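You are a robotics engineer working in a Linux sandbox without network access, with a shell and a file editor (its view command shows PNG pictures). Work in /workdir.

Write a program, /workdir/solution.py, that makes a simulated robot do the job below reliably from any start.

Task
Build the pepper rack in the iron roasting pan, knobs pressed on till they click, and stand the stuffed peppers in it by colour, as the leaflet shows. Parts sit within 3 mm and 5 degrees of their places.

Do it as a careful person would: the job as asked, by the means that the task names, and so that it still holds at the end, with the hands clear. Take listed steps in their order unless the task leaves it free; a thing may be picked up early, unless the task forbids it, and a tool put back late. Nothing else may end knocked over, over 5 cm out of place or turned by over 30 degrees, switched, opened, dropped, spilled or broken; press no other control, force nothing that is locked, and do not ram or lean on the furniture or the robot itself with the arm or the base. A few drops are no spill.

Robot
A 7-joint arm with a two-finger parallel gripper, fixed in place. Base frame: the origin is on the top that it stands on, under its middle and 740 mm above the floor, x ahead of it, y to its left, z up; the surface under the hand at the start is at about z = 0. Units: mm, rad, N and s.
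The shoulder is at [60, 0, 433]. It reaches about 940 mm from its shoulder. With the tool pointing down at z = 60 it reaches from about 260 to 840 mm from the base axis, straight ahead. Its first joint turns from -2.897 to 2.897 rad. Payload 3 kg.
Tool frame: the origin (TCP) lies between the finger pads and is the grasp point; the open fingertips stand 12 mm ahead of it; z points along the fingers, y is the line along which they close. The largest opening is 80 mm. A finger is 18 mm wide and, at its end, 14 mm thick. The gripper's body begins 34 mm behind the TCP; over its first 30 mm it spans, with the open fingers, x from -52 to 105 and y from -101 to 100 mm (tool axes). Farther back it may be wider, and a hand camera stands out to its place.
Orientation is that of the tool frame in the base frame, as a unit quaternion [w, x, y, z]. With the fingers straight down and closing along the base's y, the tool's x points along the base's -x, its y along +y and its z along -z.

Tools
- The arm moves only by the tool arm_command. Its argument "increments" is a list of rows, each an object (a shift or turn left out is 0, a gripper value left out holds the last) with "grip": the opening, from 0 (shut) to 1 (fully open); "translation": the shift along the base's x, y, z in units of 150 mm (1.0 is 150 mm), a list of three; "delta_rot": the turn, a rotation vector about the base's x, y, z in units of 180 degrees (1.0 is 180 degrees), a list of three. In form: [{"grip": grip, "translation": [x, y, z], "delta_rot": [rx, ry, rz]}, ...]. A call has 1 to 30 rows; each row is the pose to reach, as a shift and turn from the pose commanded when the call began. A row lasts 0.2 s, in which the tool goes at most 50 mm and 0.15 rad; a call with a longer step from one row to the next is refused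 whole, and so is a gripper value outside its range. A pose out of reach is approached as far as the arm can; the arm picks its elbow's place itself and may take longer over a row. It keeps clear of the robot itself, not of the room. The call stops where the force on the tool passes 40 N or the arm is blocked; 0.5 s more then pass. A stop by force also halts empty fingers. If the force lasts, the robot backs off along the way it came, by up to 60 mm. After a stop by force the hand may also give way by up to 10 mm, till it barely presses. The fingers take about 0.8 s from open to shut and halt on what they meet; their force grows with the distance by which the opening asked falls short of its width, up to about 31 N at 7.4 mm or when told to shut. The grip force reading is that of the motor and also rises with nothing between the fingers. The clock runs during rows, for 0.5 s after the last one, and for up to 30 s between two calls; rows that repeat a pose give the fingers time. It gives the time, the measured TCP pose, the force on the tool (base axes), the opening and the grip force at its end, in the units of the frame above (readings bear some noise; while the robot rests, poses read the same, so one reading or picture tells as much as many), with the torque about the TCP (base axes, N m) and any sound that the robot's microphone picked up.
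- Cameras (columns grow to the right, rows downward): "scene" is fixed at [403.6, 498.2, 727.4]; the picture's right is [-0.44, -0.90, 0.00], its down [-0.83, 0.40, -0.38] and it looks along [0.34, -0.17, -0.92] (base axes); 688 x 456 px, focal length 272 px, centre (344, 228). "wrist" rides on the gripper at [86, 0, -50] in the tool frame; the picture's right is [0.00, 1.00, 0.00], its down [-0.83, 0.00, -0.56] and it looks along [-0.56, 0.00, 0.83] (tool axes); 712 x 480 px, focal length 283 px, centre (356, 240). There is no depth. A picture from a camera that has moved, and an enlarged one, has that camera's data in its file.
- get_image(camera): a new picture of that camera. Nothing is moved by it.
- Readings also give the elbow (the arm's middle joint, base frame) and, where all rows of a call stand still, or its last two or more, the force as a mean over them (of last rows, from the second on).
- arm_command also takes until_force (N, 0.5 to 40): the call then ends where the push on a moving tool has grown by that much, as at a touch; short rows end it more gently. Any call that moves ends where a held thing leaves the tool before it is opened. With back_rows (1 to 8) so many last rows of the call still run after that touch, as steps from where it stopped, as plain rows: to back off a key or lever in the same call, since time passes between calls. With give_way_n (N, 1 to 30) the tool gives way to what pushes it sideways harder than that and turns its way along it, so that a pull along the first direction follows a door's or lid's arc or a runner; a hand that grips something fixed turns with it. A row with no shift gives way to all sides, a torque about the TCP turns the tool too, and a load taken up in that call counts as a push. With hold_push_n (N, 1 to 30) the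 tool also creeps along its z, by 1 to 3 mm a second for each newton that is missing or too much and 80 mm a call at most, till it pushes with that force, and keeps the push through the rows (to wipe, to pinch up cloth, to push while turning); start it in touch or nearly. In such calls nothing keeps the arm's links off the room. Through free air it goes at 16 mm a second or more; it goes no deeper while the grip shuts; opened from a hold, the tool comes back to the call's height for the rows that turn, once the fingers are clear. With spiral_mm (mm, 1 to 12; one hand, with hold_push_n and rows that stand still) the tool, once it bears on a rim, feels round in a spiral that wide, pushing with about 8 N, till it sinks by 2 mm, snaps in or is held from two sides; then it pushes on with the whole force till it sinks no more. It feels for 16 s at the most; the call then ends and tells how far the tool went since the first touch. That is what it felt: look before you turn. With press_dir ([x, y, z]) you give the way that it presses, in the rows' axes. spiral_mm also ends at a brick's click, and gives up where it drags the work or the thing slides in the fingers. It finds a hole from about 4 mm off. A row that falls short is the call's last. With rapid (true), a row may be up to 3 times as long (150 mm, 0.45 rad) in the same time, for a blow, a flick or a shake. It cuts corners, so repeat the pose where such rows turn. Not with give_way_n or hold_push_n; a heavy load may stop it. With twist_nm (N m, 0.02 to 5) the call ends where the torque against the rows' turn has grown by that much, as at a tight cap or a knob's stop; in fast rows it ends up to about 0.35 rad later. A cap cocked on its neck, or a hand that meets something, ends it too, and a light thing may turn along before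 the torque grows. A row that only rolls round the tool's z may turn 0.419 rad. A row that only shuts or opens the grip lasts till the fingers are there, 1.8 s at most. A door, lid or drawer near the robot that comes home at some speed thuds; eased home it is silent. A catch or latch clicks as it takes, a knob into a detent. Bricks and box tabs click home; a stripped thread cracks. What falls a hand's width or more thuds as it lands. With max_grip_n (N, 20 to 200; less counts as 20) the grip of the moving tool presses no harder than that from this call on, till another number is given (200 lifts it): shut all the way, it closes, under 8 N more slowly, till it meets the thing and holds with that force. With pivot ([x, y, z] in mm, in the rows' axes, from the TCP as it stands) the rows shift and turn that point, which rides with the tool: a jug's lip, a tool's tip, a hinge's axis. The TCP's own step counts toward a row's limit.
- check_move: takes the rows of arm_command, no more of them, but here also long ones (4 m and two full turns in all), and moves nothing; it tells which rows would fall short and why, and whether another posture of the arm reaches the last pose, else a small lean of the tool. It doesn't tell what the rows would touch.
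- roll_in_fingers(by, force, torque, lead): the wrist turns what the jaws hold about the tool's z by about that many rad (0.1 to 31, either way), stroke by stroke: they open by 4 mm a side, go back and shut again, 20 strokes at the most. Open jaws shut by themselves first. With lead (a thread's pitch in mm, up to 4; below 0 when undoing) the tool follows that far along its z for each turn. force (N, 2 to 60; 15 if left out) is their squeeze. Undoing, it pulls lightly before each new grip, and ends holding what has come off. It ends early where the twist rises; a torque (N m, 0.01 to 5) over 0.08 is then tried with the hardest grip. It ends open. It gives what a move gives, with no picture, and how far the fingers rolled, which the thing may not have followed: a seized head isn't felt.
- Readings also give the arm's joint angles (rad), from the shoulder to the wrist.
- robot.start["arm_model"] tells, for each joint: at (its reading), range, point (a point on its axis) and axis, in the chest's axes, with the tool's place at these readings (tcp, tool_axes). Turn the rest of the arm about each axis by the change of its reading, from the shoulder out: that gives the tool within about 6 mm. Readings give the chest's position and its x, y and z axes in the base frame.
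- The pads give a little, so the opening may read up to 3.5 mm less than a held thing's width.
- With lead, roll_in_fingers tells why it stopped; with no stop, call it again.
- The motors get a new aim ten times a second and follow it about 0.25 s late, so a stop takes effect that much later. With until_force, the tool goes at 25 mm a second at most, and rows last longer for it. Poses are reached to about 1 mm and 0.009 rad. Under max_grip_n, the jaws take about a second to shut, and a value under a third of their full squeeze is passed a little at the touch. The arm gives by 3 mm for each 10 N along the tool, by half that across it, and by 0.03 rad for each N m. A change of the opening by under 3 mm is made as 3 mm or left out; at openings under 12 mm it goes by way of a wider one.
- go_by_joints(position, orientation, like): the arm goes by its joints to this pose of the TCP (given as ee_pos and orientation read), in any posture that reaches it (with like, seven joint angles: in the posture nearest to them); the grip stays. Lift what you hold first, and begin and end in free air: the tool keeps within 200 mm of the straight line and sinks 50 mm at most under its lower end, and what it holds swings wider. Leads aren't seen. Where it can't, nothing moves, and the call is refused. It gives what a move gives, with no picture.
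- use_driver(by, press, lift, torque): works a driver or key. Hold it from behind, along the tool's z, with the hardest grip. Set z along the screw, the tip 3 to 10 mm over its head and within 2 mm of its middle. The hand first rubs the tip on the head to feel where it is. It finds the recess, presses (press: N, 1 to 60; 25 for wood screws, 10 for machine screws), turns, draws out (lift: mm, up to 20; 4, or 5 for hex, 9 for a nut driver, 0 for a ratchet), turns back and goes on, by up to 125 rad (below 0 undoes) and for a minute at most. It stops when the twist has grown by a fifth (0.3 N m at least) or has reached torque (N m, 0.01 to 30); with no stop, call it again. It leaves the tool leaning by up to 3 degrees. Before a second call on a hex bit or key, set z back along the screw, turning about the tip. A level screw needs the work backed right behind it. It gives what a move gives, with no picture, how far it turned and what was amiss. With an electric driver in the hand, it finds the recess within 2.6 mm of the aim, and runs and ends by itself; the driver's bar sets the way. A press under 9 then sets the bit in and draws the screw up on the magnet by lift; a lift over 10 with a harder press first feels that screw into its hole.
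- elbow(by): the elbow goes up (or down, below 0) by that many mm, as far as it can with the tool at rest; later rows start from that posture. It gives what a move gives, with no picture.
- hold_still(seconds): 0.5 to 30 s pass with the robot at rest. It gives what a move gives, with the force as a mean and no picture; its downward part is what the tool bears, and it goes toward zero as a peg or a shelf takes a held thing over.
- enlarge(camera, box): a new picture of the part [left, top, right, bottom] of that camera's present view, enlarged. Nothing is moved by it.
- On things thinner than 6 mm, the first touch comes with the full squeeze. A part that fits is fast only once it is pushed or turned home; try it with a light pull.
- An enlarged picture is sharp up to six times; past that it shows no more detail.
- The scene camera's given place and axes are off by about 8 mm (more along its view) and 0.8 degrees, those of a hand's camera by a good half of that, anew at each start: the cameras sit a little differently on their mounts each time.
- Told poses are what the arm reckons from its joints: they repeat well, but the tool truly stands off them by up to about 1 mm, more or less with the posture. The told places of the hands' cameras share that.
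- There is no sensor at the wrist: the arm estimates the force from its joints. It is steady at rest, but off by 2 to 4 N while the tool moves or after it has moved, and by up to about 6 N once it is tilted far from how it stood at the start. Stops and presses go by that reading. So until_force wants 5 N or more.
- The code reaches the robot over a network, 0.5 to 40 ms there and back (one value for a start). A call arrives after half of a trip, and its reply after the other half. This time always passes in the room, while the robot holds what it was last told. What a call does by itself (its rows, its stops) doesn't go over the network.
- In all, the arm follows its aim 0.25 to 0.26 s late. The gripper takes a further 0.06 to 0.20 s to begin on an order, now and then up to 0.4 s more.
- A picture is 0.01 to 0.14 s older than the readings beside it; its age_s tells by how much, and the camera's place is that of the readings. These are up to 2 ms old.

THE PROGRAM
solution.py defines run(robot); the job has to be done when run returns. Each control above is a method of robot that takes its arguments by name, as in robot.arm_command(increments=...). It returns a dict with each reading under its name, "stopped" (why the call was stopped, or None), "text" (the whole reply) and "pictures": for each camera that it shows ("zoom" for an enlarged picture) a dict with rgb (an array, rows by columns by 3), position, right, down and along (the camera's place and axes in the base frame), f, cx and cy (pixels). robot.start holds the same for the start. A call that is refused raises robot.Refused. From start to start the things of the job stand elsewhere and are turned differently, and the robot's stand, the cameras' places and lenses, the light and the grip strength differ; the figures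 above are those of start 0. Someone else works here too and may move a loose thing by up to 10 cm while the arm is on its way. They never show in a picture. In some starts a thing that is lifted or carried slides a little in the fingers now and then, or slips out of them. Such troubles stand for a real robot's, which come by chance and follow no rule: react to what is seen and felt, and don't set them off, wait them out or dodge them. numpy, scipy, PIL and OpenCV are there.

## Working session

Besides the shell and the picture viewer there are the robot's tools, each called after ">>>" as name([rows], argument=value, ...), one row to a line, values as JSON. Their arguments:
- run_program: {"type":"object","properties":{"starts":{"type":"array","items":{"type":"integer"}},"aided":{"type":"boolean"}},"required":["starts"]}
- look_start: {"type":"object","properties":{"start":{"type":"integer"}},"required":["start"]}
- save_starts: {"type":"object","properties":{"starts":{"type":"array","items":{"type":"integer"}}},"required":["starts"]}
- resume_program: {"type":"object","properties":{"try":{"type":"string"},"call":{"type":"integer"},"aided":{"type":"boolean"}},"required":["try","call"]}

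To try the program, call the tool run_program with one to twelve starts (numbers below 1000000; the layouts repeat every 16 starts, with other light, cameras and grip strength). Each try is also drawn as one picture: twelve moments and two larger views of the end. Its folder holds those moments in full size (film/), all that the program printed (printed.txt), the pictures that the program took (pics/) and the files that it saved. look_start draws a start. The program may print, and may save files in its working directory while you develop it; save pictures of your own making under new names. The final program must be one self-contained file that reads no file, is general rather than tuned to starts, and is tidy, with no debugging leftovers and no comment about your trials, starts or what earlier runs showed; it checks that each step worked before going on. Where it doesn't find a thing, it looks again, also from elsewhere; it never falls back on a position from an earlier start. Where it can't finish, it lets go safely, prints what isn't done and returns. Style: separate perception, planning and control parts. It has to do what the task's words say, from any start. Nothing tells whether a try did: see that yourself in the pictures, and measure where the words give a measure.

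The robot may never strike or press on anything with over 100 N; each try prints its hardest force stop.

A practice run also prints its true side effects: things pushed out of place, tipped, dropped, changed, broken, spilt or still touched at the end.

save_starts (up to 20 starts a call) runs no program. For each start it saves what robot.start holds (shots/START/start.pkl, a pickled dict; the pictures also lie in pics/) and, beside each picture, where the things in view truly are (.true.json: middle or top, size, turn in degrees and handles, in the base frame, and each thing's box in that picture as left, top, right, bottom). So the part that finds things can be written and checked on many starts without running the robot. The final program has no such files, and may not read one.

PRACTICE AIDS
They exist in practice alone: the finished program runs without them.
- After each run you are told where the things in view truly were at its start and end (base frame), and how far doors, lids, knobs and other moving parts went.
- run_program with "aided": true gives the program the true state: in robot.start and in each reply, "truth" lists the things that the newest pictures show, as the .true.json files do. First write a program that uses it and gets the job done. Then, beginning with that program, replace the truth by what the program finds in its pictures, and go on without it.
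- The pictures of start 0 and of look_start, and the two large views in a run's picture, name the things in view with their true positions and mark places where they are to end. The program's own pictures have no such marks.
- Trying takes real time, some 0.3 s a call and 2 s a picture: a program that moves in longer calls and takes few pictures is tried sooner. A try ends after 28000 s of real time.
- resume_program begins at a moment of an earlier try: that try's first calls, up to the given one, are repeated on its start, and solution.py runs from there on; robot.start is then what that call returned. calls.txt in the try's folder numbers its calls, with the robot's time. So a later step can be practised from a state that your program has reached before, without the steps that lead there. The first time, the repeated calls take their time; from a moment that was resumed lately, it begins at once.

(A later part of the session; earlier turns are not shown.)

```bash
cd /workdir && cat src/40_planning.py src/50_control.py
```

```text
# ======================================================================================= planning

SHOULDER = np.array([60.0, 0.0])
CEILING = 260.0
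ROW_SHIFT, ROW_TURN = 44.0, 0.135


def polar(pose):
    """A tool pose, or a stack of them, as azimuth, radius, height, heading from the azimuth, lean and roll.
    The heading is counted within the last joint's range."""
    offset = pose[..., :2, 3] - SHOULDER
    azimuth = np.arctan2(offset[..., 1], offset[..., 0])
    heading, lean, roll = tool_angles(pose)
    return np.stack([azimuth, norm(offset, axis=-1), pose[..., 2, 3], wrap(heading - azimuth, np.pi / 4), lean, roll], -1)


def from_polar(values):
    azimuth, radius, height, heading, lean, roll = np.asarray(values, float).T
    position = np.stack([SHOULDER[0] + radius * np.cos(azimuth), SHOULDER[1] + radius * np.sin(azimuth), height], -1)
    return tool_pose(position, azimuth + heading, lean, roll)


def sweep(corners, density=1):
    """Tool poses, a row apart, along arcs about the shoulder through these polar corners."""
    poses = []
    for start, end in zip(corners, corners[1:]):
        fine = from_polar(np.linspace(start, end, 41))
        rows = np.r_[0, np.cumsum(np.maximum(norm(np.diff(fine[:, :3, 3], axis=0), axis=1) / ROW_SHIFT,
                                             norm(turn_between(fine[:-1], fine[1:]), axis=1) / ROW_TURN))]
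        if rows[-1] > 1e-3:
            stations = np.linspace(0, rows[-1], int(np.ceil(rows[-1] * density)) + 1)[1:]
            shares = np.interp(np.r_[stations, rows[-1]], rows, np.linspace(0, 1, 41))
            poses += list(from_polar(start + shares[:, None] * (end - start)))
    return np.array(poses) if poses else from_polar(corners[-1:])


class Kinematics:
    """The arm's chain of joints, from the model that comes with the start."""

    def __init__(self, start):
        model, chest = start["arm_model"], np.asarray(start["chest position"])
        self.zero = np.array(model["at"])
        self.low, self.high = np.array(model["range"]).T + [[0.02], [-0.02]]
        self.low[3] = 0.52
        self.points = np.array(model["point"]) + chest
        self.axes = np.array(model["axis"]) / norm(model["axis"], axis=1, keepdims=True)
        self.tool = frame(model["tcp"] + chest, Rotation.from_matrix(np.transpose(model["tool_axes"])).as_rotvec())

    def forward(self, angles):
        """The tool's poses, and points on the joints' axes with these axes, for a stack of postures."""
        carried = np.tile(np.eye(4), (len(angles), 1, 1))
        points, axes = [], []
        for point, axis, turns in zip(self.points, self.axes, (angles - self.zero).T):
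            points.append(carried[:, :3, :3] @ point + carried[:, :3, 3])
            axes.append(carried[:, :3, :3] @ axis)
            joint = np.tile(np.eye(4), (len(angles), 1, 1))
            joint[:, :3, :3] = Rotation.from_rotvec(turns[:, None] * axis).as_matrix()
            joint[:, :3, 3] = point - joint[:, :3, :3] @ point
            carried = carried @ joint
        return carried @ self.tool, np.stack(points, 1), np.stack(axes, 1)

    def solve(self, poses):
        """Postures with the elbow up for a stack of tool poses, and which of the poses they reach."""
        azimuth, _, _, heading, _, _ = polar(poses).T
        angles = np.tile([0, 0.4, 0, 2.2, 0, 0.5, 0], (len(poses), 1)).astype(float)
        angles[:, 0], angles[:, 6] = azimuth, -heading
        mobility = np.array([1, 1, 0.15, 1, 0.6, 1, 1])
        for _ in range(30):
            angles = np.clip(angles, self.low, self.high)
            tool, points, axes = self.forward(angles)
            error = np.c_[(poses - tool)[:, :3, 3] / 300, turn_between(tool, poses)]
            jacobian = np.concatenate([np.cross(axes, tool[:, None, :3, 3] - points) / 300, axes], 2) * mobility[:, None]
            jacobian[(angles <= self.low) | (angles >= self.high)] *= 0.3
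            gram = np.swapaxes(jacobian, 1, 2) @ jacobian + 3e-4 * np.eye(6)
            step = (jacobian @ np.linalg.solve(gram, error[..., None]))[..., 0] * mobility
            angles = angles + step / np.maximum(1, np.abs(step).max(1, keepdims=True) / 0.4)
        return np.clip(angles, self.low, self.high), (norm(error, axis=1) < 0.004) & (np.abs(angles[:, 2]) < 0.9)


def clearance(points, blocks, enough=20.0):
    """For each set in a stack of point sets, its least distance from the blocks, up to `enough`."""
    least = np.full(points.shape[:2], enough)
    for block in blocks:
        extent = np.abs(block.pose[:3, :3]) @ block.half + enough
        near = np.nonzero(points[..., 2] < block.pose[2, 3] + extent[2])
        candidates = points[near]
        inside = (np.abs(candidates[:, :2] - block.pose[:2, 3]) < extent[:2]).all(1)
        near = near[0][inside], near[1][inside]
        least[near] = np.minimum(least[near], block.distance(candidates[inside]))
    return least.min(1)


@dataclass
class Transfer:
    """One move of a part: where it goes, how it is held, and the tool's poses at both ends."""
    part: Thing
    spot: Spot
    grasp: Grasp
    pick: np.ndarray
    place: np.ndarray
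    cost: float


class Planner:
    """Chooses grasps, viewpoints and routes that are in reach and clear of everything known."""

    def __init__(self, start, world):
        self.kinematics, self.world = Kinematics(start), world
        self.hand = np.concatenate([block.surface(15) for block in HAND])
        self.failures = Counter()

    def room(self, poses, opening, obstacles, load=None):
        """The spare room of the hand and its load at each pose."""
        fingers = np.concatenate([Block(*span).surface(7) for span in finger_spans(opening)])
        hand = transform(poses, self.hand)
        room = np.min([clearance(transform(poses, fingers), obstacles, 21) - 1, clearance(hand, obstacles, 26) - 6,
                       (clearance(hand, STAND, 46) - 6) / 2], axis=0)
        if load is not None:
            room = np.minimum(room, clearance(transform(poses, load), obstacles))
        return room

    def strain(self, poses, obstacles):
        """A cost for the arm's posture at each pose; infinite out of reach, or with the forearm against something."""
        angles, reached = self.kinematics.solve(poses)
        _, points, _ = self.kinematics.forward(angles)
        forearm = points[:, 4, None] + np.linspace(0, 0.6, 5)[:, None] * (points[:, 3] - points[:, 4])[:, None]
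        reached &= clearance(forearm, [block for block in obstacles if block not in STAND[1:]], 70) > 66
        spare = np.minimum(angles - self.kinematics.low, self.kinematics.high - angles).min(1)
        return np.where(reached, 1.5 * np.maximum(0, 1 - spare / 0.2) + 0.5 * np.abs(angles[:, 2]), np.inf)

    def cost(self, poses, opening, obstacles, hover=0.0, load=None, least_room=0.0):
        """How awkward each pose is, with the way down to it from `hover` above."""
        _, _, _, heading, lean, roll = polar(poses).T
        cost = np.where((np.abs(lean) < 1.75) & (np.abs(roll) < 0.6), 0.35 * np.abs(heading) + 2 * np.abs(roll), np.inf)
        fine = np.isfinite(cost)
        if fine.any():
            room = self.room(poses[fine], opening, obstacles, load)
            cost[fine] += np.where(room > least_room, 2.5 * np.maximum(0, 1 - room / 9) ** 2, np.inf)
        for height in {0.0, hover}:
            fine = np.isfinite(cost)
            if fine.any():
                cost[fine] += self.strain(raised(poses[fine], height), obstacles)
        return cost

    def cheapest(self, part, tools, openings, least_room):
        """Of the tool poses offered for each grasp, the best with its cost; grasps with none are left out."""
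        best, obstacles = {}, self.world.obstacles(part)
        for opening in set(openings.values()):
            grasps = [grasp for grasp in tools if openings[grasp] == opening]
            costs = self.cost(np.concatenate([tools[grasp] for grasp in grasps]), opening, obstacles, part.kind.hover,
                              least_room=least_room).reshape(len(grasps), -1)
            best.update({grasp: (tools[grasp][cost.argmin()], cost.min())
                         for grasp, cost in zip(grasps, costs) if np.isfinite(cost.min())})
        return best

    def picks(self, part, pose, grasps):
        """How a part at `pose` can be taken. The fingertips may just touch what a fallen part lies on."""
        found = self.cheapest(part, {grasp: pose @ part.kind.turns @ grasp.tool for grasp in grasps},
                              {grasp: grasp.opening for grasp in grasps}, -1.3)
        return {grasp: (tool, cost + grasp.cost + 2 * self.failures[grasp]) for grasp, (tool, cost) in found.items()}

    def places(self, part, spot, grasps):
        return self.cheapest(part, {grasp: grasp.placings(spot.poses, grasp.tool) for grasp in grasps},
                             {grasp: grasp.release for grasp in grasps}, -1.3 * (tilt_of(spot.pose) > 1))

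    @staticmethod
    def ways(part, picks, spot, places, extra=0.0):
        """The transfers that join these picks and places, best first."""
        return sorted((Transfer(part, spot, grasp, pick, places[grasp][0], cost + places[grasp][1] + extra)
                       for grasp, (pick, cost) in picks.items() if grasp in places), key=lambda way: way.cost)

    def transfers(self, parts, seats):
        """The ways to get one of these like, standing parts on towards its seat, best first. Parts and seats are
        paired so that all can be served, and an awkward seat goes first. A part that can't be taken straight
        to its seat is set down at a station, where it can be taken another way."""
        if not parts:
            return
        grasps = parts[0].kind.grasps
        picks = [self.picks(part, part.pose, grasps) for part in parts]
        places = [self.places(parts[0], seat, grasps) for seat in seats]
        table = [[self.ways(part, pick, seat, place) for seat, place in zip(seats, places)] for part, pick in zip(parts, picks)]
        costs = np.array([[ways[0].cost if ways else 1000.0 for ways in row] for row in table])
        awkward = [min((grasp.cost + cost for grasp, (_, cost) in place.items()), default=np.inf) for place in places]
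        for row, column in sorted(zip(*linear_sum_assignment(costs)), key=lambda pair: -awkward[pair[1]]):
            yield from table[row][column]
            for part, pick in zip(parts, picks):
                for station in self.stations(part):
                    if not station.bears(part) and self.picks(part, station.pose, places[column]):
                        yield from self.ways(part, pick, station, self.places(part, station, pick))

    def rescues(self, part, seats):
        """The ways to stand a fallen part up, best first: at once, or by way of one or two beds, from which
        it can be taken better."""
        picks = self.picks(part, part.pose, part.kind.fallen.grasps)
        goals, ways = dict.fromkeys(self.havens(part, seats), 0.0), []
        for good_enough in (10.0, np.inf, None) if picks else ():
            ways += [way for spot, onward in goals.items()
                     for way in self.ways(part, picks, spot, self.places(part, spot, picks), onward)]
            if good_enough is None or any(way.cost < good_enough for way in ways):
                break
            goals = self.relays(part, goals)
        return sorted(ways, key=lambda way: way.cost)

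    def relays(self, part, goals):
        """The beds from which a part can be got to one of the goals. Both come with the cost of going on from them."""
        onward, beds = {}, {}
        for spot in sorted(goals, key=goals.get)[:12]:
            for grasp, (_, cost) in self.places(part, spot, part.kind.fallen.grasps).items():
                onward[grasp] = min(onward.get(grasp, np.inf), cost + goals[spot])
        for bed in self.beds(part):
            if picks := self.picks(part, bed.pose, onward):
                beds[bed] = min(cost + onward[grasp] for grasp, (_, cost) in picks.items())
        return beds

    def placings(self, hold, spot):
        """The tool poses that put a held part on a spot, best first."""
        poses = hold.grasp.placings(spot.poses, inverse(hold.pose))
        cost = self.cost(poses, hold.grasp.release, self.world.obstacles(), spot.kind.hover, least_room=-3.0)
        return [poses[index] for index in np.argsort(cost) if np.isfinite(cost[index])]

    def sidestep(self, pose, opening, load):
        """The nearest pose at this height from which a load can rise past the robot's platform, which overhangs."""
        poses = np.array([level(*shift) @ pose for shift in sorted(grid((0, 0), 28, 4), key=norm)])
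        free = clearance(transform(poses, load), STAND) > 2
        if not free[0]:
            free &= self.room(poses, opening, self.world.obstacles(), load) > 1
            free[free] = np.isfinite(self.strain(poses[free], [])) if free.any() else []
        return poses[free.argmax()]

    def vacant(self, part, spots):
        """Those of the spots where nothing else is in the part's way."""
        others = STAND + [block for thing in self.world.things(self.world.pan, part) for block in thing.blocks()]
        points = np.concatenate([block.surface(8) for block in part.kind.blocks])
        return [spot for spot in spots if clearance(transform(spot.pose, points)[None], others)[0] > 5]

    def board_spots(self, kind, stances):
        """Spots on the board, where the plate lay."""
        return [Spot(kind, self.world.board @ level(x, y) @ stance)
                for x, y in ((0, -20), (-40, 15), (40, 15)) for stance in stances]

    def stations(self, part):
        """Free spots where a part can stand for a while."""
        world, kind = self.world, part.kind
        spots = [spot for spot in world.homes if spot.kind is kind]
        if kind is KNOB:
            spots = self.board_spots(kind, [np.eye(4)])
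        if kind is LEG:
            on_floor = [(-50, 0), (50, 0)] + [(0, yaw) for yaw in np.radians(range(0, 180, 30))]
            spots = world.steps[0] + [Spot(LEG, level(x, 0, PAN_FLOOR, yaw), world.pan) for x, yaw in on_floor] + spots
        return self.vacant(part, spots)

    def havens(self, part, seats):
        """The spots where a fallen part can be stood up. A knob is pressed on only from a grasp of its own."""
        return list(dict.fromkeys(seats * (part.kind is not KNOB) + self.stations(part)))

    def beds(self, part):
        """Free spots where a part can be laid. A leg that lies on a slot or a holder has its pin in the open."""
        world, kind = self.world, part.kind
        if kind.fallen.lying is None:
            return []
        stances = [level(yaw=yaw) @ kind.fallen.lying for yaw in np.radians(range(0, 360, 30))]
        if kind.round:
            return self.vacant(part, self.board_spots(kind, stances))
        tops = [(level(x, 0, z), world.pan) for x, z in ((-PIN_X, PAN_TOP), (PIN_X, PAN_TOP), (0, PAN_FLOOR))]
        tops += [(raised(spot.pose, HOLDER_HEIGHT), None) for spot in world.homes if spot.kind is LEG]
        return self.vacant(part, [Spot(LEG, top @ stance, owner) for top, owner in tops for stance in stances])

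    def viewpoints(self, target, distance, mount, opening, load=None, leans=(5, -10, -25, -40)):
        """Tool poses from which the hand camera looks at a point, with their costs."""
        headings, leans = np.meshgrid(np.radians(np.arange(0, 360, 15)), np.radians(leans))
        poses = tool_pose((0, 0, 0), headings.ravel(), leans.ravel())
        poses[:, :3, 3] = target - transform(poses, transform(mount, [(0, -0.12 * distance, distance)]))[:, 0]
        cost = self.cost(poses, opening, self.world.obstacles(), load=load, least_room=15)
        return poses, np.where(poses[:, 2, 3] <= CEILING, cost, np.inf)

    def better_posture(self, pose, angles, opening, load=None):
        """The elbow drifts sideways in long moves. Gives the upright posture for this pose, if the arm is far
        from it and the hand has room to change over."""
        (upright,), (reached,) = self.kinematics.solve(pose[None])
        if reached and abs(angles[2]) - abs(upright[2]) > 0.3:
            poses, _, _ = self.kinematics.forward(np.linspace(angles, upright, 7))
            if self.room(poses, opening, self.world.obstacles(), load=load).min() > 12:
                return upright
        return None

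    def routes(self, start, goal, opening, load=None, left_out=None):
        """Clear ways from one pose to another, as rows: straight on, or over things and by an easy radius."""
        obstacles = self.world.obstacles(left_out)
        needed = min(15.0, self.room(np.array([start, goal]), opening, obstacles, load=load).min()) - 1.5
        first, last = polar(start), polar(goal)
        ways = [[first, last]]
        for rise in (0, 40, 90, 160):
            for radii in ((0, 2000), (300, 560), (340, 400)):
                upper = np.array([first, first, last, last])
                upper[:, 2] = min(max(first[2], last[2]) + rise, CEILING)
                upper[1:3, 1] = np.clip(upper[1:3, 1], *radii)
                ways += [[first, *upper, last], [first, *upper[1:3], last]]
        for corners in ways:
            poses = sweep(corners, density=2)
            if self.room(poses, opening, obstacles, load=load).min() >= needed \
                    and np.isfinite(self.strain(poses, obstacles)[1:]).all():
                yield sweep(corners)


# ======================================================================================== control

def straight(start, end, step):
    """Rows along a straight line."""
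    shift, turn = end[:3, 3] - start[:3, 3], turn_between(start, end)
    count = max(1, int(np.ceil(max(norm(shift) / step, norm(turn) / ROW_TURN * ROW_SHIFT / step))))
    poses = np.array([frame(turn=turn * row / count) @ start for row in range(1, count + 1)])
    poses[:, :3, 3] = start[:3, 3] + np.arange(1, count + 1)[:, None] / count * shift
    return poses


class Arm:
    """Moves the tool by absolute poses and keeps the latest readings."""

    def __init__(self, robot):
        self.robot, self.reading = robot, robot.start
        self.aim = self.pose
        self.sounds = []

    @property
    def pose(self):
        w, x, y, z = self.reading["orientation"]
        return frame(self.reading["ee_pos"], Rotation.from_quat([x, y, z, w]).as_rotvec())

    @property
    def opening(self):
        return self.reading["gripper_width"]

    def heard(self, word):
        return any(word in sound for sound in self.sounds)

    def rows(self, poses):
        shifts, turns = (poses[:, :3, 3] - self.aim[:3, 3]) / 150, turn_between(self.aim, poses) / np.pi
        for previous, turn in zip(turns, turns[1:]):
            if previous @ turn < -0.3:
                turn -= 2 * turn / norm(turn)
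        return [{"translation": shift.tolist(), "delta_rot": turn.tolist()} for shift, turn in zip(shifts, turns)]

    def note(self, reply):
        """Take in a reply; gives the reason why the move ended early, if it did."""
        self.reading = reply
        if reply.get("heard"):
            self.sounds.append(str(reply["heard"]))
        return reply["stopped"] or next((key for key in reply if key.startswith("out of reach")), None)

    def command(self, poses, opening=None, **options):
        """Run rows, in as many calls as they need; gives the reason why they ended early, if they did."""
        for batch in np.array_split(poses, (len(poses) + 21) // 22):
            rows = self.rows(batch)
            if opening is not None:
                rows[0]["grip"] = float(np.clip(opening / 80, 0, 1))
            ended = self.note(self.robot.arm_command(increments=rows, **options))
            if ended:
                self.aim = self.pose
                return ended
            self.aim = batch[-1]
        if norm(self.aim[:3, 3] - self.pose[:3, 3]) > 2.5:
            self.aim = self.pose
        return None

    def follow(self, poses, opening=None):
        ended = self.command(poses, opening)
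        if ended:
            raise Setback(f"a move ended early: {ended[:90]}")

    def slide(self, goal, step=25.0):
        poses = straight(self.aim, goal, step)
        self.follow(np.concatenate([poses, poses[-1:]]))

    def touch(self, goal, force, step=4.0):
        """Go slowly towards a pose till the push has grown by `force`; tells whether it did."""
        start = self.aim
        ended = self.command(straight(start, goal, step), until_force=force)
        if ended and "force" not in ended:
            raise Setback(f"a slow move ended early: {ended[:90]}")
        if ended:
            way = (goal - start)[:3, 3]
            self.aim = goal.copy()
            self.aim[:3, 3] = start[:3, 3] + way * ((self.pose - start)[:3, 3] @ way) / (way @ way)
        return bool(ended)

    def feel_in(self, force):
        """Bear down on what has been met, and feel round for the way in."""
        self.command(np.array([self.aim] * 3), hold_push_n=force, spiral_mm=5.0, press_dir=[0, 0, -1])
        self.aim = self.pose

    def align(self, goal):
        """Take out the small error with which poses are reached."""
        for _ in range(2):
            shift, turn = (goal - self.pose)[:3, 3], turn_between(self.pose, goal)
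            if norm(shift[:2]) < 0.3 and norm(turn) < 0.004:
                return
            aim = frame(turn=turn) @ self.aim
            aim[:3, 3] = self.aim[:3, 3] + shift
            self.slide(aim, 10)

    def grip(self, opening, squeeze=200.0):
        self.command(self.aim[None], opening, max_grip_n=squeeze)

    def can_follow(self, poses):
        some = np.unique(np.linspace(0, len(poses) - 1, 30).round().astype(int))
        return "fall short" not in self.robot.check_move(increments=self.rows(poses[some]))["text"]

    def take_posture(self, angles):
        """Swing the elbow round to another posture that holds the tool where it is."""
        x, y, z, w = Rotation.from_matrix(self.aim[:3, :3]).as_quat()
        try:
            reply = self.robot.go_by_joints(position=self.aim[:3, 3].tolist(), orientation=[w, x, y, z],
                                            like=angles.tolist())
        except self.robot.Refused:
            return
        if self.note(reply):
            self.aim = self.pose


class Mover:
    """Takes the hand, with what it holds, from place to place."""

    def __init__(self, arm, planner, world):
        self.arm, self.planner, self.world = arm, planner, world

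    @property
    def load(self):
        return None if self.world.hold is None else self.world.hold.points()

    def mend_posture(self):
        arm = self.arm
        angles = self.planner.better_posture(arm.aim, np.array(arm.reading["joint angles"]), arm.opening, self.load)
        if angles is not None:
            arm.take_posture(angles)

    def travel(self, goal, opening=None):
        """Go to a pose, in stretches between which the posture is mended; tells whether there was a way."""
        arm = self.arm
        for _ in range(6):
            self.mend_posture()
            for route in islice(self.planner.routes(arm.aim, goal, max(arm.opening, opening or 0), self.load), 8):
                swing = np.abs(polar(route)[:, 0] - polar(arm.aim)[0])
                stretch = route[swing < 0.9] if swing.max() > 1.3 else route
                if arm.can_follow(stretch):
                    break
            else:
                return False
            arm.follow(stretch, opening)
            if len(stretch) == len(route):
                self.mend_posture()
                return True
        return False

    def lift(self, height):
        """Draw the held part gently out of its holder, and take it up by this height."""
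        arm = self.arm
        top = arm.aim[2, 3] + height
        arm.slide(raised(arm.aim, HOLDER_HEIGHT + 3), 8)
        aside = self.planner.sidestep(arm.aim, arm.opening, self.load)
        if not np.allclose(aside, arm.aim):
            arm.slide(aside, 8)
        self.rise(top)

    def rise(self, height):
        """Go straight up to a height, and outwards as well where the robot's own body is in the way."""
        arm = self.arm
        for outward in (0, 8, 16, 30):
            goal = from_polar(polar(arm.aim) + (0, outward, max(0, height - arm.aim[2, 3]), 0, 0, 0))
            ended = arm.command(straight(arm.aim, goal, 12 if outward else 25))
            if not ended:
                return
            if not ended.startswith("out of reach"):
                break
        raise Setback(f"the hand could not rise: {ended[:90]}")


class Eyes:
    """Takes pictures with the hand camera."""

    def __init__(self, robot, arm):
        self.robot, self.arm = robot, arm
        picture = robot.start["pictures"]["wrist"]
        tool = frame(robot.start["ee_pos"],
                     Rotation.from_matrix(np.transpose(robot.start["arm_model"]["tool_axes"])).as_rotvec())
        self.told_mount = inverse(tool) @ camera_pose(picture)
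        self.camera = Camera(self.told_mount)
        self.whole = View(picture, self.camera, tool)

    def look(self, points=None, screens=()):
        """A view, enlarged on these points where that helps, less the fingers and the screens."""
        size = np.array(self.whole.mask.shape[::-1])
        zoom = 1.0
        if points is not None:
            self.whole.carrier = self.arm.pose
            pixels = np.clip(self.whole.project(points), 0, size)
            low, high = pixels.min(0) - 25, pixels.max(0) + 25
            zoom = min(3.0, (size / (high - low)).min())
        if zoom < 1.2:
            picture = self.robot.get_image(camera="wrist")["pictures"]["wrist"]
        else:
            half = size / zoom / 2
            middle = np.clip((low + high) / 2, half, size - half)
            picture = self.robot.enlarge(camera="wrist", box=np.r_[middle - half, middle + half].tolist())["pictures"]["zoom"]
        # The camera's axes are told more finely than the tool's.
        tool = camera_pose(picture) @ inverse(self.told_mount)
        tool[:3, 3] = self.arm.pose[:3, 3]
        fingers = [transform(tool, box_corners(*span)) for span in finger_spans(self.arm.opening)]
        return View(picture, self.camera, tool).without(fingers + list(screens))
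```

```bash
cd /workdir && cat src/60_job.py
```

```text
# ======================================================================================== the job

SCANS = [(65, 20, -25, -70), (80, 42, 0, -45), (55, 10, -35, -80)]
SIDES = [(0, -15), (75, -25), (-60, -25), (130, -25)]
EMPTY = 3.0


class Scout:
    """Takes the hand camera round, and keeps the world up to date with what it shows."""

    def __init__(self, eyes, mover, planner, world):
        self.eyes, self.mover, self.planner, self.world = eyes, mover, planner, world
        self.arm = mover.arm
        self.searches = 0

    def look(self, thing=None):
        """A view from where the hand is, enlarged on a thing."""
        hold = self.world.hold
        carried = [] if hold is None else [transform(self.arm.pose @ hold.pose, piece) for piece in hold.part.kind.pieces]
        return self.eyes.look(None if thing is None else np.concatenate(thing.pieces()), carried)

    def views_of(self, target, sides, distance=240.0, thing=None):
        """Views of a point. Each side is a wished heading, from the way that the arm points, and lean (degrees)."""
        views = []
        poses, cost = self.planner.viewpoints(target, distance, self.eyes.camera.mount, self.arm.opening, self.mover.load)
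        _, _, _, headings, leans, _ = np.degrees(polar(poses).T)
        for heading, lean in sides:
            wished = cost + np.abs(headings - heading) / 30 + np.abs(leans - lean) / 20
            for index in np.argsort(wished)[:4]:
                if np.isfinite(wished[index]) and self.mover.travel(poses[index]):
                    views.append(self.look(thing))
                    cost[index] = np.inf
                    break
        return views

    def scan(self, azimuths):
        """Views of the whole table, from high up and close to the robot."""
        start = polar(self.arm.aim)
        azimuths = np.radians(azimuths) * (1 if start[0] > 0 else -1)
        stops = [(azimuth, 340, CEILING, 0, 0, 0) for azimuth in azimuths]
        stops += [(azimuth, 320, CEILING, 0, np.radians(-25), 0) for azimuth in azimuths[::-1]]
        corners, views = [start, np.r_[start[:2], CEILING, start[3:]], np.r_[start[0], 340, CEILING, start[3:]]], []
        for stop in np.array(stops):
            self.arm.follow(sweep(corners + [stop]))
            views.append(self.look())
            corners = [stop]
        return views

    def single(self, kind, views, centre, radius, mount_freedom=FIXED):
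        """Find the one large thing of its kind. The fit may correct the camera's mount."""
        for thing, result in find(kind, views, self.world, centre, radius, mount_freedom=mount_freedom):
            self.eyes.camera.mount = self.eyes.camera.mount @ result.mount_error
            return thing
        raise Setback(f"the {kind.name} was not found")

    def calibrate(self, plate, far_views):
        """Work out how the camera sits from near and far views of the plate's holes; gives the near ones."""
        views = self.views_of(plate.middle, [(-70, -25), (-20, 5), (20, -40), (70, -10), (120, -25)], 225.0)
        result, _ = locate(plate, views + far_views, self.world, 9, MOUNT_ERROR)
        if len(views) < 3 or result.support < 0.85:
            raise Setback("the hand camera could not be calibrated on the plate")
        self.eyes.camera.mount = self.eyes.camera.mount @ result.mount_error
        plate.pose = result.pose
        return views

    def survey(self, azimuths):
        """Find all the things of the job afresh."""
        world = self.world
        world.forget()
        self.eyes.camera.mount = self.eyes.told_mount
        views = self.scan(azimuths)
        world.set_pan(self.single(PAN, views, (250, 0), 620, MOUNT_ERROR))
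        plate = self.single(PLATE, views, world.pan.middle, 520, MOUNT_ERROR)
        world.leaflet = self.single(LEAFLET, views, world.pan.middle, 340)
        world.add(plate)
        near_views = self.calibrate(plate, views)
        legs = self.gather(LEG, plate.middle, 260, near_views)
        world.set_board(plate, legs[0])
        self.gather(KNOB, plate.middle, 260, near_views)
        self.find_pan_again()
        peppers = find(PEPPER, views, world, world.pan.middle, 520, len(ALL_HOLES))
        if not peppers:
            raise Setback("the peppers were not found")
        self.gather(PEPPER, np.median([pepper.middle for pepper, _ in peppers], axis=0), 200)

    def gather(self, kind, centre, radius, views=()):
        """Find the standing parts of a kind round a place, from more and more sides. The missing ones are lost."""
        world, centre = self.world, np.r_[centre[:2], 30]
        steps = [step for step in world.steps if step[0].kind is kind]
        for side in SIDES:
            missing = sum(map(len, steps)) - len(world.supply(kind))
            if missing:
                views = views or self.views_of(centre, [side], 260.0)
                for part, _ in find(kind, views, world, centre, radius, missing):
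                    world.add(part)
                views = ()
        if not world.supply(kind):
            raise Setback(f"no {kind.name} was found")
        for step in steps:
            for seat in step[len(world.supply(kind, step[0].colour)):]:
                world.lose(Thing(kind, level(*world.supply(kind)[0].pose[:3, 3]), seat.colour))
        return world.supply(kind)

    def confirm(self, thing, views, slack=3.0):
        """Tells whether the views show a thing where it is believed to be, and sharpens that belief."""
        pose = recognise(thing, views, self.world, slack) if views else None
        if pose is not None:
            self.world.move(thing, pose)
        return pose is not None

    def find_pan_again(self):
        world, pan, views = self.world, self.world.pan, []
        for side in SIDES:
            views += self.views_of(pan.middle, [side], 270.0)
            if self.confirm(pan, views, 10):
                return
            for moved, _ in find(PAN, views, World(), pan.middle, 130) if len(views) > 1 else []:
                world.move(pan, min(moved.pose @ PAN.turns, key=lambda pose: norm(turn_between(pose, pan.pose))))
                if self.confirm(pan, views):
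                    return
        raise Setback("the pan was not found again")

    def find_lost(self):
        """Search for each lost part round the place where it was, and then all over the table."""
        world, searched = self.world, []
        while part := next((part for part in world.lost if part not in searched), None):
            searched.append(part)
            self.searches += 1
            centre = np.r_[part.middle[:2], 30]
            sides = np.add(SIDES[:3], (25 * (self.searches % 3), 0))
            views = self.views_of(centre, sides, 250.0)
            found = self.pick_out(part, views, centre, 140, 100)
            if self.check_neighbours(centre, views) and not found:
                found = self.pick_out(part, views, centre, 140, 100)
            if not found and not self.pick_out(part, self.scan(SCANS[self.searches % 3]), centre, 520, 45):
                print(f"A {part.name} was not found.")

    def pick_out(self, part, views, centre, radius, ceiling):
        """Look closely at the likeliest places of a lost part in these views; tells whether it was at one."""
        def standing():
            found = find(part.kind, views, self.world, centre, radius, 2)
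            return [thing.pose for thing, _ in found if thing.colour == part.colour]

        def fallen():
            return find_fallen(part, views, self.world, centre, radius, ceiling)[:3]

        for pose in (pose for finder in (standing, fallen) if views for pose in finder()):
            guess = Thing(part.kind, pose, part.colour)
            if self.examine(guess):
                self.world.regain(part, guess.pose)
                return True
        return False

    def examine(self, part):
        """Tells whether close views from three sides show a part about where it is guessed to be, and fits it."""
        views = self.views_of(part.middle, SIDES[:3], 210.0, part)
        if len(views) < 2:
            return False
        if part.kind is PEPPER and part.upright and self.confirm(part, views, 8):
            return True
        result, clearness = refit(part, views, self.world, 5.0)
        part.pose = result.pose
        apart = all(norm(part.middle - other.middle) > 12 for other in self.world.things() if other.kind is part.kind)
        return apart and result.support > 0.6 and result.doubt < 1 and clearness > 0.2

    def check_up(self, part):
        """See how a part that has just been let go has settled."""
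        guess = copy.copy(part)
        self.world.lose(part)
        if self.examine(guess):
            self.world.regain(part, guess.pose)
        else:
            self.find_lost()

    def check_neighbours(self, centre, views):
        """Loose parts that should show in these views and don't are lost too; tells whether any are."""
        world = self.world
        gone = [part for part in world.loose if norm(part.middle - centre) < 160 and not self.confirm(part, views)
                and any(view.without(world.screens(part), part.middle[2]).shows(part.middle) for view in views)]
        for part in gone:
            world.lose(part)
        return bool(gone)

    def measure_hold(self):
        """See how the part lies in the fingers now."""
        hold = self.world.hold
        if hold.grasp.play is None:
            return
        view = self.eyes.look(transform(self.arm.pose @ hold.pose, np.concatenate(hold.part.kind.pieces)))
        result = fit_in_hand(hold, view)
        if result.support > 0.5 and norm((result.pose - view.carrier @ hold.taken)[:3, 3]) < 14:
            hold.pose = inverse(view.carrier) @ result.pose


class Job:
    """The leaflet's steps, each checked and, after a setback, tried again."""

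    PATIENCE = 14

    def __init__(self, robot):
        self.world = World()
        self.arm = Arm(robot)
        self.planner = Planner(robot.start, self.world)
        self.mover = Mover(self.arm, self.planner, self.world)
        self.scout = Scout(Eyes(robot, self.arm), self.mover, self.planner, self.world)

    def run(self):
        world = self.world
        self.prepare()
        attempts, most_built, troubled = 0, 0, bool(world.lost)
        while attempts < self.PATIENCE:
            attempts += 1
            try:
                if troubled:
                    self.recover()
                troubled = False
                if not world.open_seats():
                    return self.review([seat for seat in world.built if seat.kind.round])
                self.advance(world.open_seats())
            except Setback as setback:
                troubled = True
                print(f"Setback: {setback}.")
            if len(world.built) > most_built:
                attempts, most_built = 0, len(world.built)
        raise Setback("too many attempts brought no progress")

    def prepare(self):
        for azimuths in SCANS:
            try:
                return self.scout.survey(azimuths)
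            except Setback as setback:
                print(f"Setback: {setback}.")
        raise Setback("not all of the things were found")

    def advance(self, seats):
        """Bring one part to one of these seats, or a stage nearer to it. Fallen parts come first."""
        planner, kind = self.planner, seats[0].kind
        parts = self.world.supply(kind, seats[0].colour)
        if not parts:
            raise Setback(f"there is no {seats[0].colour or 'other'} {kind.name}")
        for part, seat in ((part, seat) for part in parts for seat in seats if kind is KNOB and seat.bears(part, 20)):
            return self.press_again(part, seat)
        fallen = [part for part in parts if not part.upright]
        aloof = [max(seats, key=lambda seat: norm(seat.pose[:3, 3] - fallen[0].middle))] if fallen else seats
        rescues = (way for part in fallen for way in planner.rescues(part, seats)[:12])
        transfers = islice(planner.transfers([part for part in parts if part.upright], aloof), 20)
        transfer = next(filter(self.approach, chain(rescues, transfers)), None)
        if transfer is None:
            for part in parts:
                self.world.lose(part)
            raise Setback(f"no way was found to move a {parts[0].name}")
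        self.take(transfer)
        self.mover.lift(kind.hover)
        self.deliver(transfer.spot, seats)

    def press_again(self, knob, seat):
        """Press on a knob that is on its pin already, and may be fast there."""
        transfer = next(filter(self.approach, islice(self.planner.transfers([knob], [seat]), 4)), None)
        if transfer is None:
            raise Setback("no way was found to press the knob on")
        self.take(transfer)
        self.arm.sounds.clear()
        self.arm.touch(raised(self.arm.aim, -25), KNOB.push, 3)
        self.press()
        self.let_go(seat, True)

    def approach(self, transfer):
        """Go to above a part, and tell whether the whole of its transfer can be made from there."""
        part, grasp = transfer.part, transfer.grasp
        above, over = raised(transfer.pick, part.kind.hover), raised(transfer.place, part.kind.hover)
        load = Hold(part, grasp, inverse(transfer.pick) @ part.pose).points()
        onward = next(self.planner.routes(above, over, grasp.width, load, part), None)
        return (onward is not None and self.mover.travel(above, grasp.opening)
                and self.arm.can_follow(np.concatenate([straight(above, transfer.pick, 6), straight(transfer.pick, above, 6)]))
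                and self.arm.can_follow(np.concatenate([onward, straight(over, transfer.place, 20)])))

    def take(self, transfer):
        """From above a part, look at it once more, go down and grip it."""
        arm, world, part, grasp = self.arm, self.world, transfer.part, transfer.grasp
        part.pose = transfer.pick @ inverse(grasp.tool)
        if not self.scout.confirm(part, [self.scout.look(part)]):
            self.planner.failures[grasp] += 1
            world.lose(part)
            raise Setback(f"the {part.name} is not where it was")
        pick = part.pose @ grasp.tool
        arm.slide(raised(pick, 28))
        arm.align(raised(pick, 28))
        if arm.touch(raised(arm.aim, -28), 8.0):
            arm.slide(raised(arm.aim, 0.5))
        reached = (arm.pose - pick)[2, 3] < 4
        if reached:
            arm.grip(0, part.kind.squeeze)
        if not reached or abs(arm.opening - grasp.width) > 3:
            arm.grip(grasp.opening)
            self.planner.failures[grasp] += 1
            world.lose(part)
            raise Setback(f"the fingers did not get hold of the {part.name}")
        world.loose.remove(part)
        world.hold = Hold(part, grasp, inverse(arm.pose) @ part.pose)

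    def deliver(self, wished, seats):
        """Put the held part on the wished spot, else on one of the seats, else where it can be taken afresh."""
        planner, part, grasp = self.planner, self.world.hold.part, self.world.hold.grasp
        if part.kind is KNOB and grasp not in KNOB.grasps:
            seats = []
        misfits = 0
        for spot in dict.fromkeys([wished] * bool(wished) + seats + planner.stations(part) + planner.beds(part)):
            while (misfits < 2 or spot not in seats) and self.hover_over(spot):
                if self.lower_onto(spot, spot in seats, misfits):
                    return self.let_go(spot, spot in seats)
                misfits += 1
                print(f"Setback: the {part.name} did not go home.")
        raise Setback(f"the {part.name} could not be put down")

    def placing(self, spot):
        """The tool pose nearest to the present one that puts the held part on a spot."""
        hold = self.world.hold
        poses = hold.grasp.placings(spot.poses, inverse(hold.pose))
        return min(poses, key=lambda pose: norm(turn_between(pose, self.arm.aim)))

    def hover_over(self, spot):
        """Bring the held part over a spot, and see to it that both are where they are believed to be."""
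        world, scout = self.world, self.scout
        for leeway in (1, 1.5, 2, 3):
            places = self.planner.placings(world.hold, spot)[:3]
            if not any(self.mover.travel(raised(place, spot.kind.hover)) for place in places):
                return False
            planned = self.placing(spot)
            self.check_hold()
            scout.measure_hold()
            if spot.owner is world.pan and not scout.confirm(world.pan, [scout.look(world.pan)]):
                back = self.arm.aim
                scout.find_pan_again()
                if not self.mover.travel(back):
                    continue
            place = self.placing(spot)
            if norm((place - planned)[:3, 3]) < 4 * leeway and norm(turn_between(planned, place)) < 0.05 * leeway:
                return True
        return False

    def lower_onto(self, spot, is_seat, misfits):
        """Lower the held part; tells whether it went home. If not, it is raised again. After some misfits,
        it is left on whatever it meets."""
        arm, kind, lifted = self.arm, spot.kind, self.world.hold.grasp.lift > 0
        place = self.placing(spot)
        arm.slide(raised(place, kind.pauses[0]))
        arm.sounds.clear()
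        for top, bottom in zip(kind.pauses, kind.pauses[1:] + (0 if lifted else -10 - 5 * misfits,)):
            arm.align(raised(place, top))
            if touched := arm.touch(raised(arm.aim, bottom - top), kind.push, 3):
                break
        feel = misfits > 0 and is_seat and kind in (LEG, KNOB)
        if touched and feel and (arm.pose - place)[2, 3] > kind.home_gap:
            arm.feel_in(kind.push)
        home = misfits > 2 or (touched or lifted) and (arm.pose - place)[2, 3] < kind.home_gap
        if kind is KNOB and is_seat:
            home = touched and (home or feel) and self.press()
        self.check_hold()
        if not home:
            self.mover.rise(place[2, 3] + kind.hover)
        return home

    def press(self):
        """Press the held knob down, harder and harder; tells whether it clicked."""
        arm = self.arm
        for force in (22, 32):
            if not arm.heard("snap"):
                arm.touch(raised(arm.aim, -10), force, 1)
        return arm.heard("snap")

    def let_go(self, spot, is_seat):
        """Open the fingers, rise, and look whether the part has stayed as it should."""
        arm, world, scout = self.arm, self.world, self.scout
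        part, grasp = world.hold.part, world.hold.grasp
        arm.grip(grasp.release)
        part.pose, world.hold = spot.pose, None
        seated = is_seat and part.kind.round and grasp.slant is None
        if seated:
            world.built[spot] = part
        else:
            world.loose.append(part)
        top = arm.aim[2, 3] + part.kind.hover
        arm.slide(raised(arm.aim, 20), 10)
        self.mover.rise(top)
        if not seated:
            scout.check_up(part)
        elif self.astray([spot], [scout.look(world.pan)]):
            self.review([spot])

    def astray(self, seats, views):
        """Those of the seats in which the views don't show the built part."""
        world = self.world
        if not views:
            return seats
        self.scout.confirm(world.pan, views)
        seen = {seat: recognise(world.built[seat], views, world) for seat in seats}
        return [seat for seat, pose in seen.items() if pose is None or norm((pose - seat.pose)[:2, 3]) > 3.5]

    def review(self, seats):
        """Look at built parts from other sides; those that no view shows in their seats are lost."""
        for side in SIDES[:3]:
            if seats:
                views = self.scout.views_of(np.mean([seat.pose[:3, 3] for seat in seats], axis=0) + (0, 0, 30), [side],
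                                            thing=self.world.pan)
                seats = self.astray(seats, views)
        for seat in seats:
            self.world.lose(self.world.built[seat])
        if seats:
            raise Setback(f"a {seats[0].kind.name} does not stand in its place")

    def check_hold(self):
        hold = self.world.hold
        if hold is not None and self.arm.opening < EMPTY:
            raise Setback(f"the {hold.part.name} slipped out of the fingers")

    def recover(self):
        """After a setback: get clear, put down the part if it is still held, and search for what is lost."""
        arm, world, hold = self.arm, self.world, self.world.hold
        if hold is not None:
            arm.grip(0, hold.part.kind.squeeze)
            if arm.opening < EMPTY:
                hold.part.pose, world.hold = arm.pose @ hold.pose, None
                world.lose(hold.part)
        self.mover.rise(max(arm.aim[2, 3], 150))
        self.scout.find_pan_again()
        if world.hold is not None:
            self.deliver(None, world.open_seats())
        self.scout.find_lost()

    def give_up(self):
        """Set down what is held, take the hand clear and tell what is left."""
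        arm, world = self.arm, self.world
        try:
            if world.hold is not None:
                arm.touch(raised(arm.aim, -arm.aim[2, 3]), 6.0)
                arm.grip(world.hold.grasp.release)
            self.mover.rise(max(arm.aim[2, 3], 180))
        except Setback as setback:
            print(f"The hand is not clear: {setback}.")
        for step, (kind, colour, seats) in zip(world.steps or [[]] * len(STEPS), STEPS):
            left = len(seats) - sum(seat in world.built for seat in step)
            if left:
                print(f"Not done: {left} x {Thing(kind, None, colour).name}.")


def run(robot):
    job = Job(robot)
    try:
        job.run()
        print("The rack is built and the peppers stand in it.")
    except (Setback, robot.Refused) as reason:
        print(f"Giving up: {reason}.")
        job.give_up()
```

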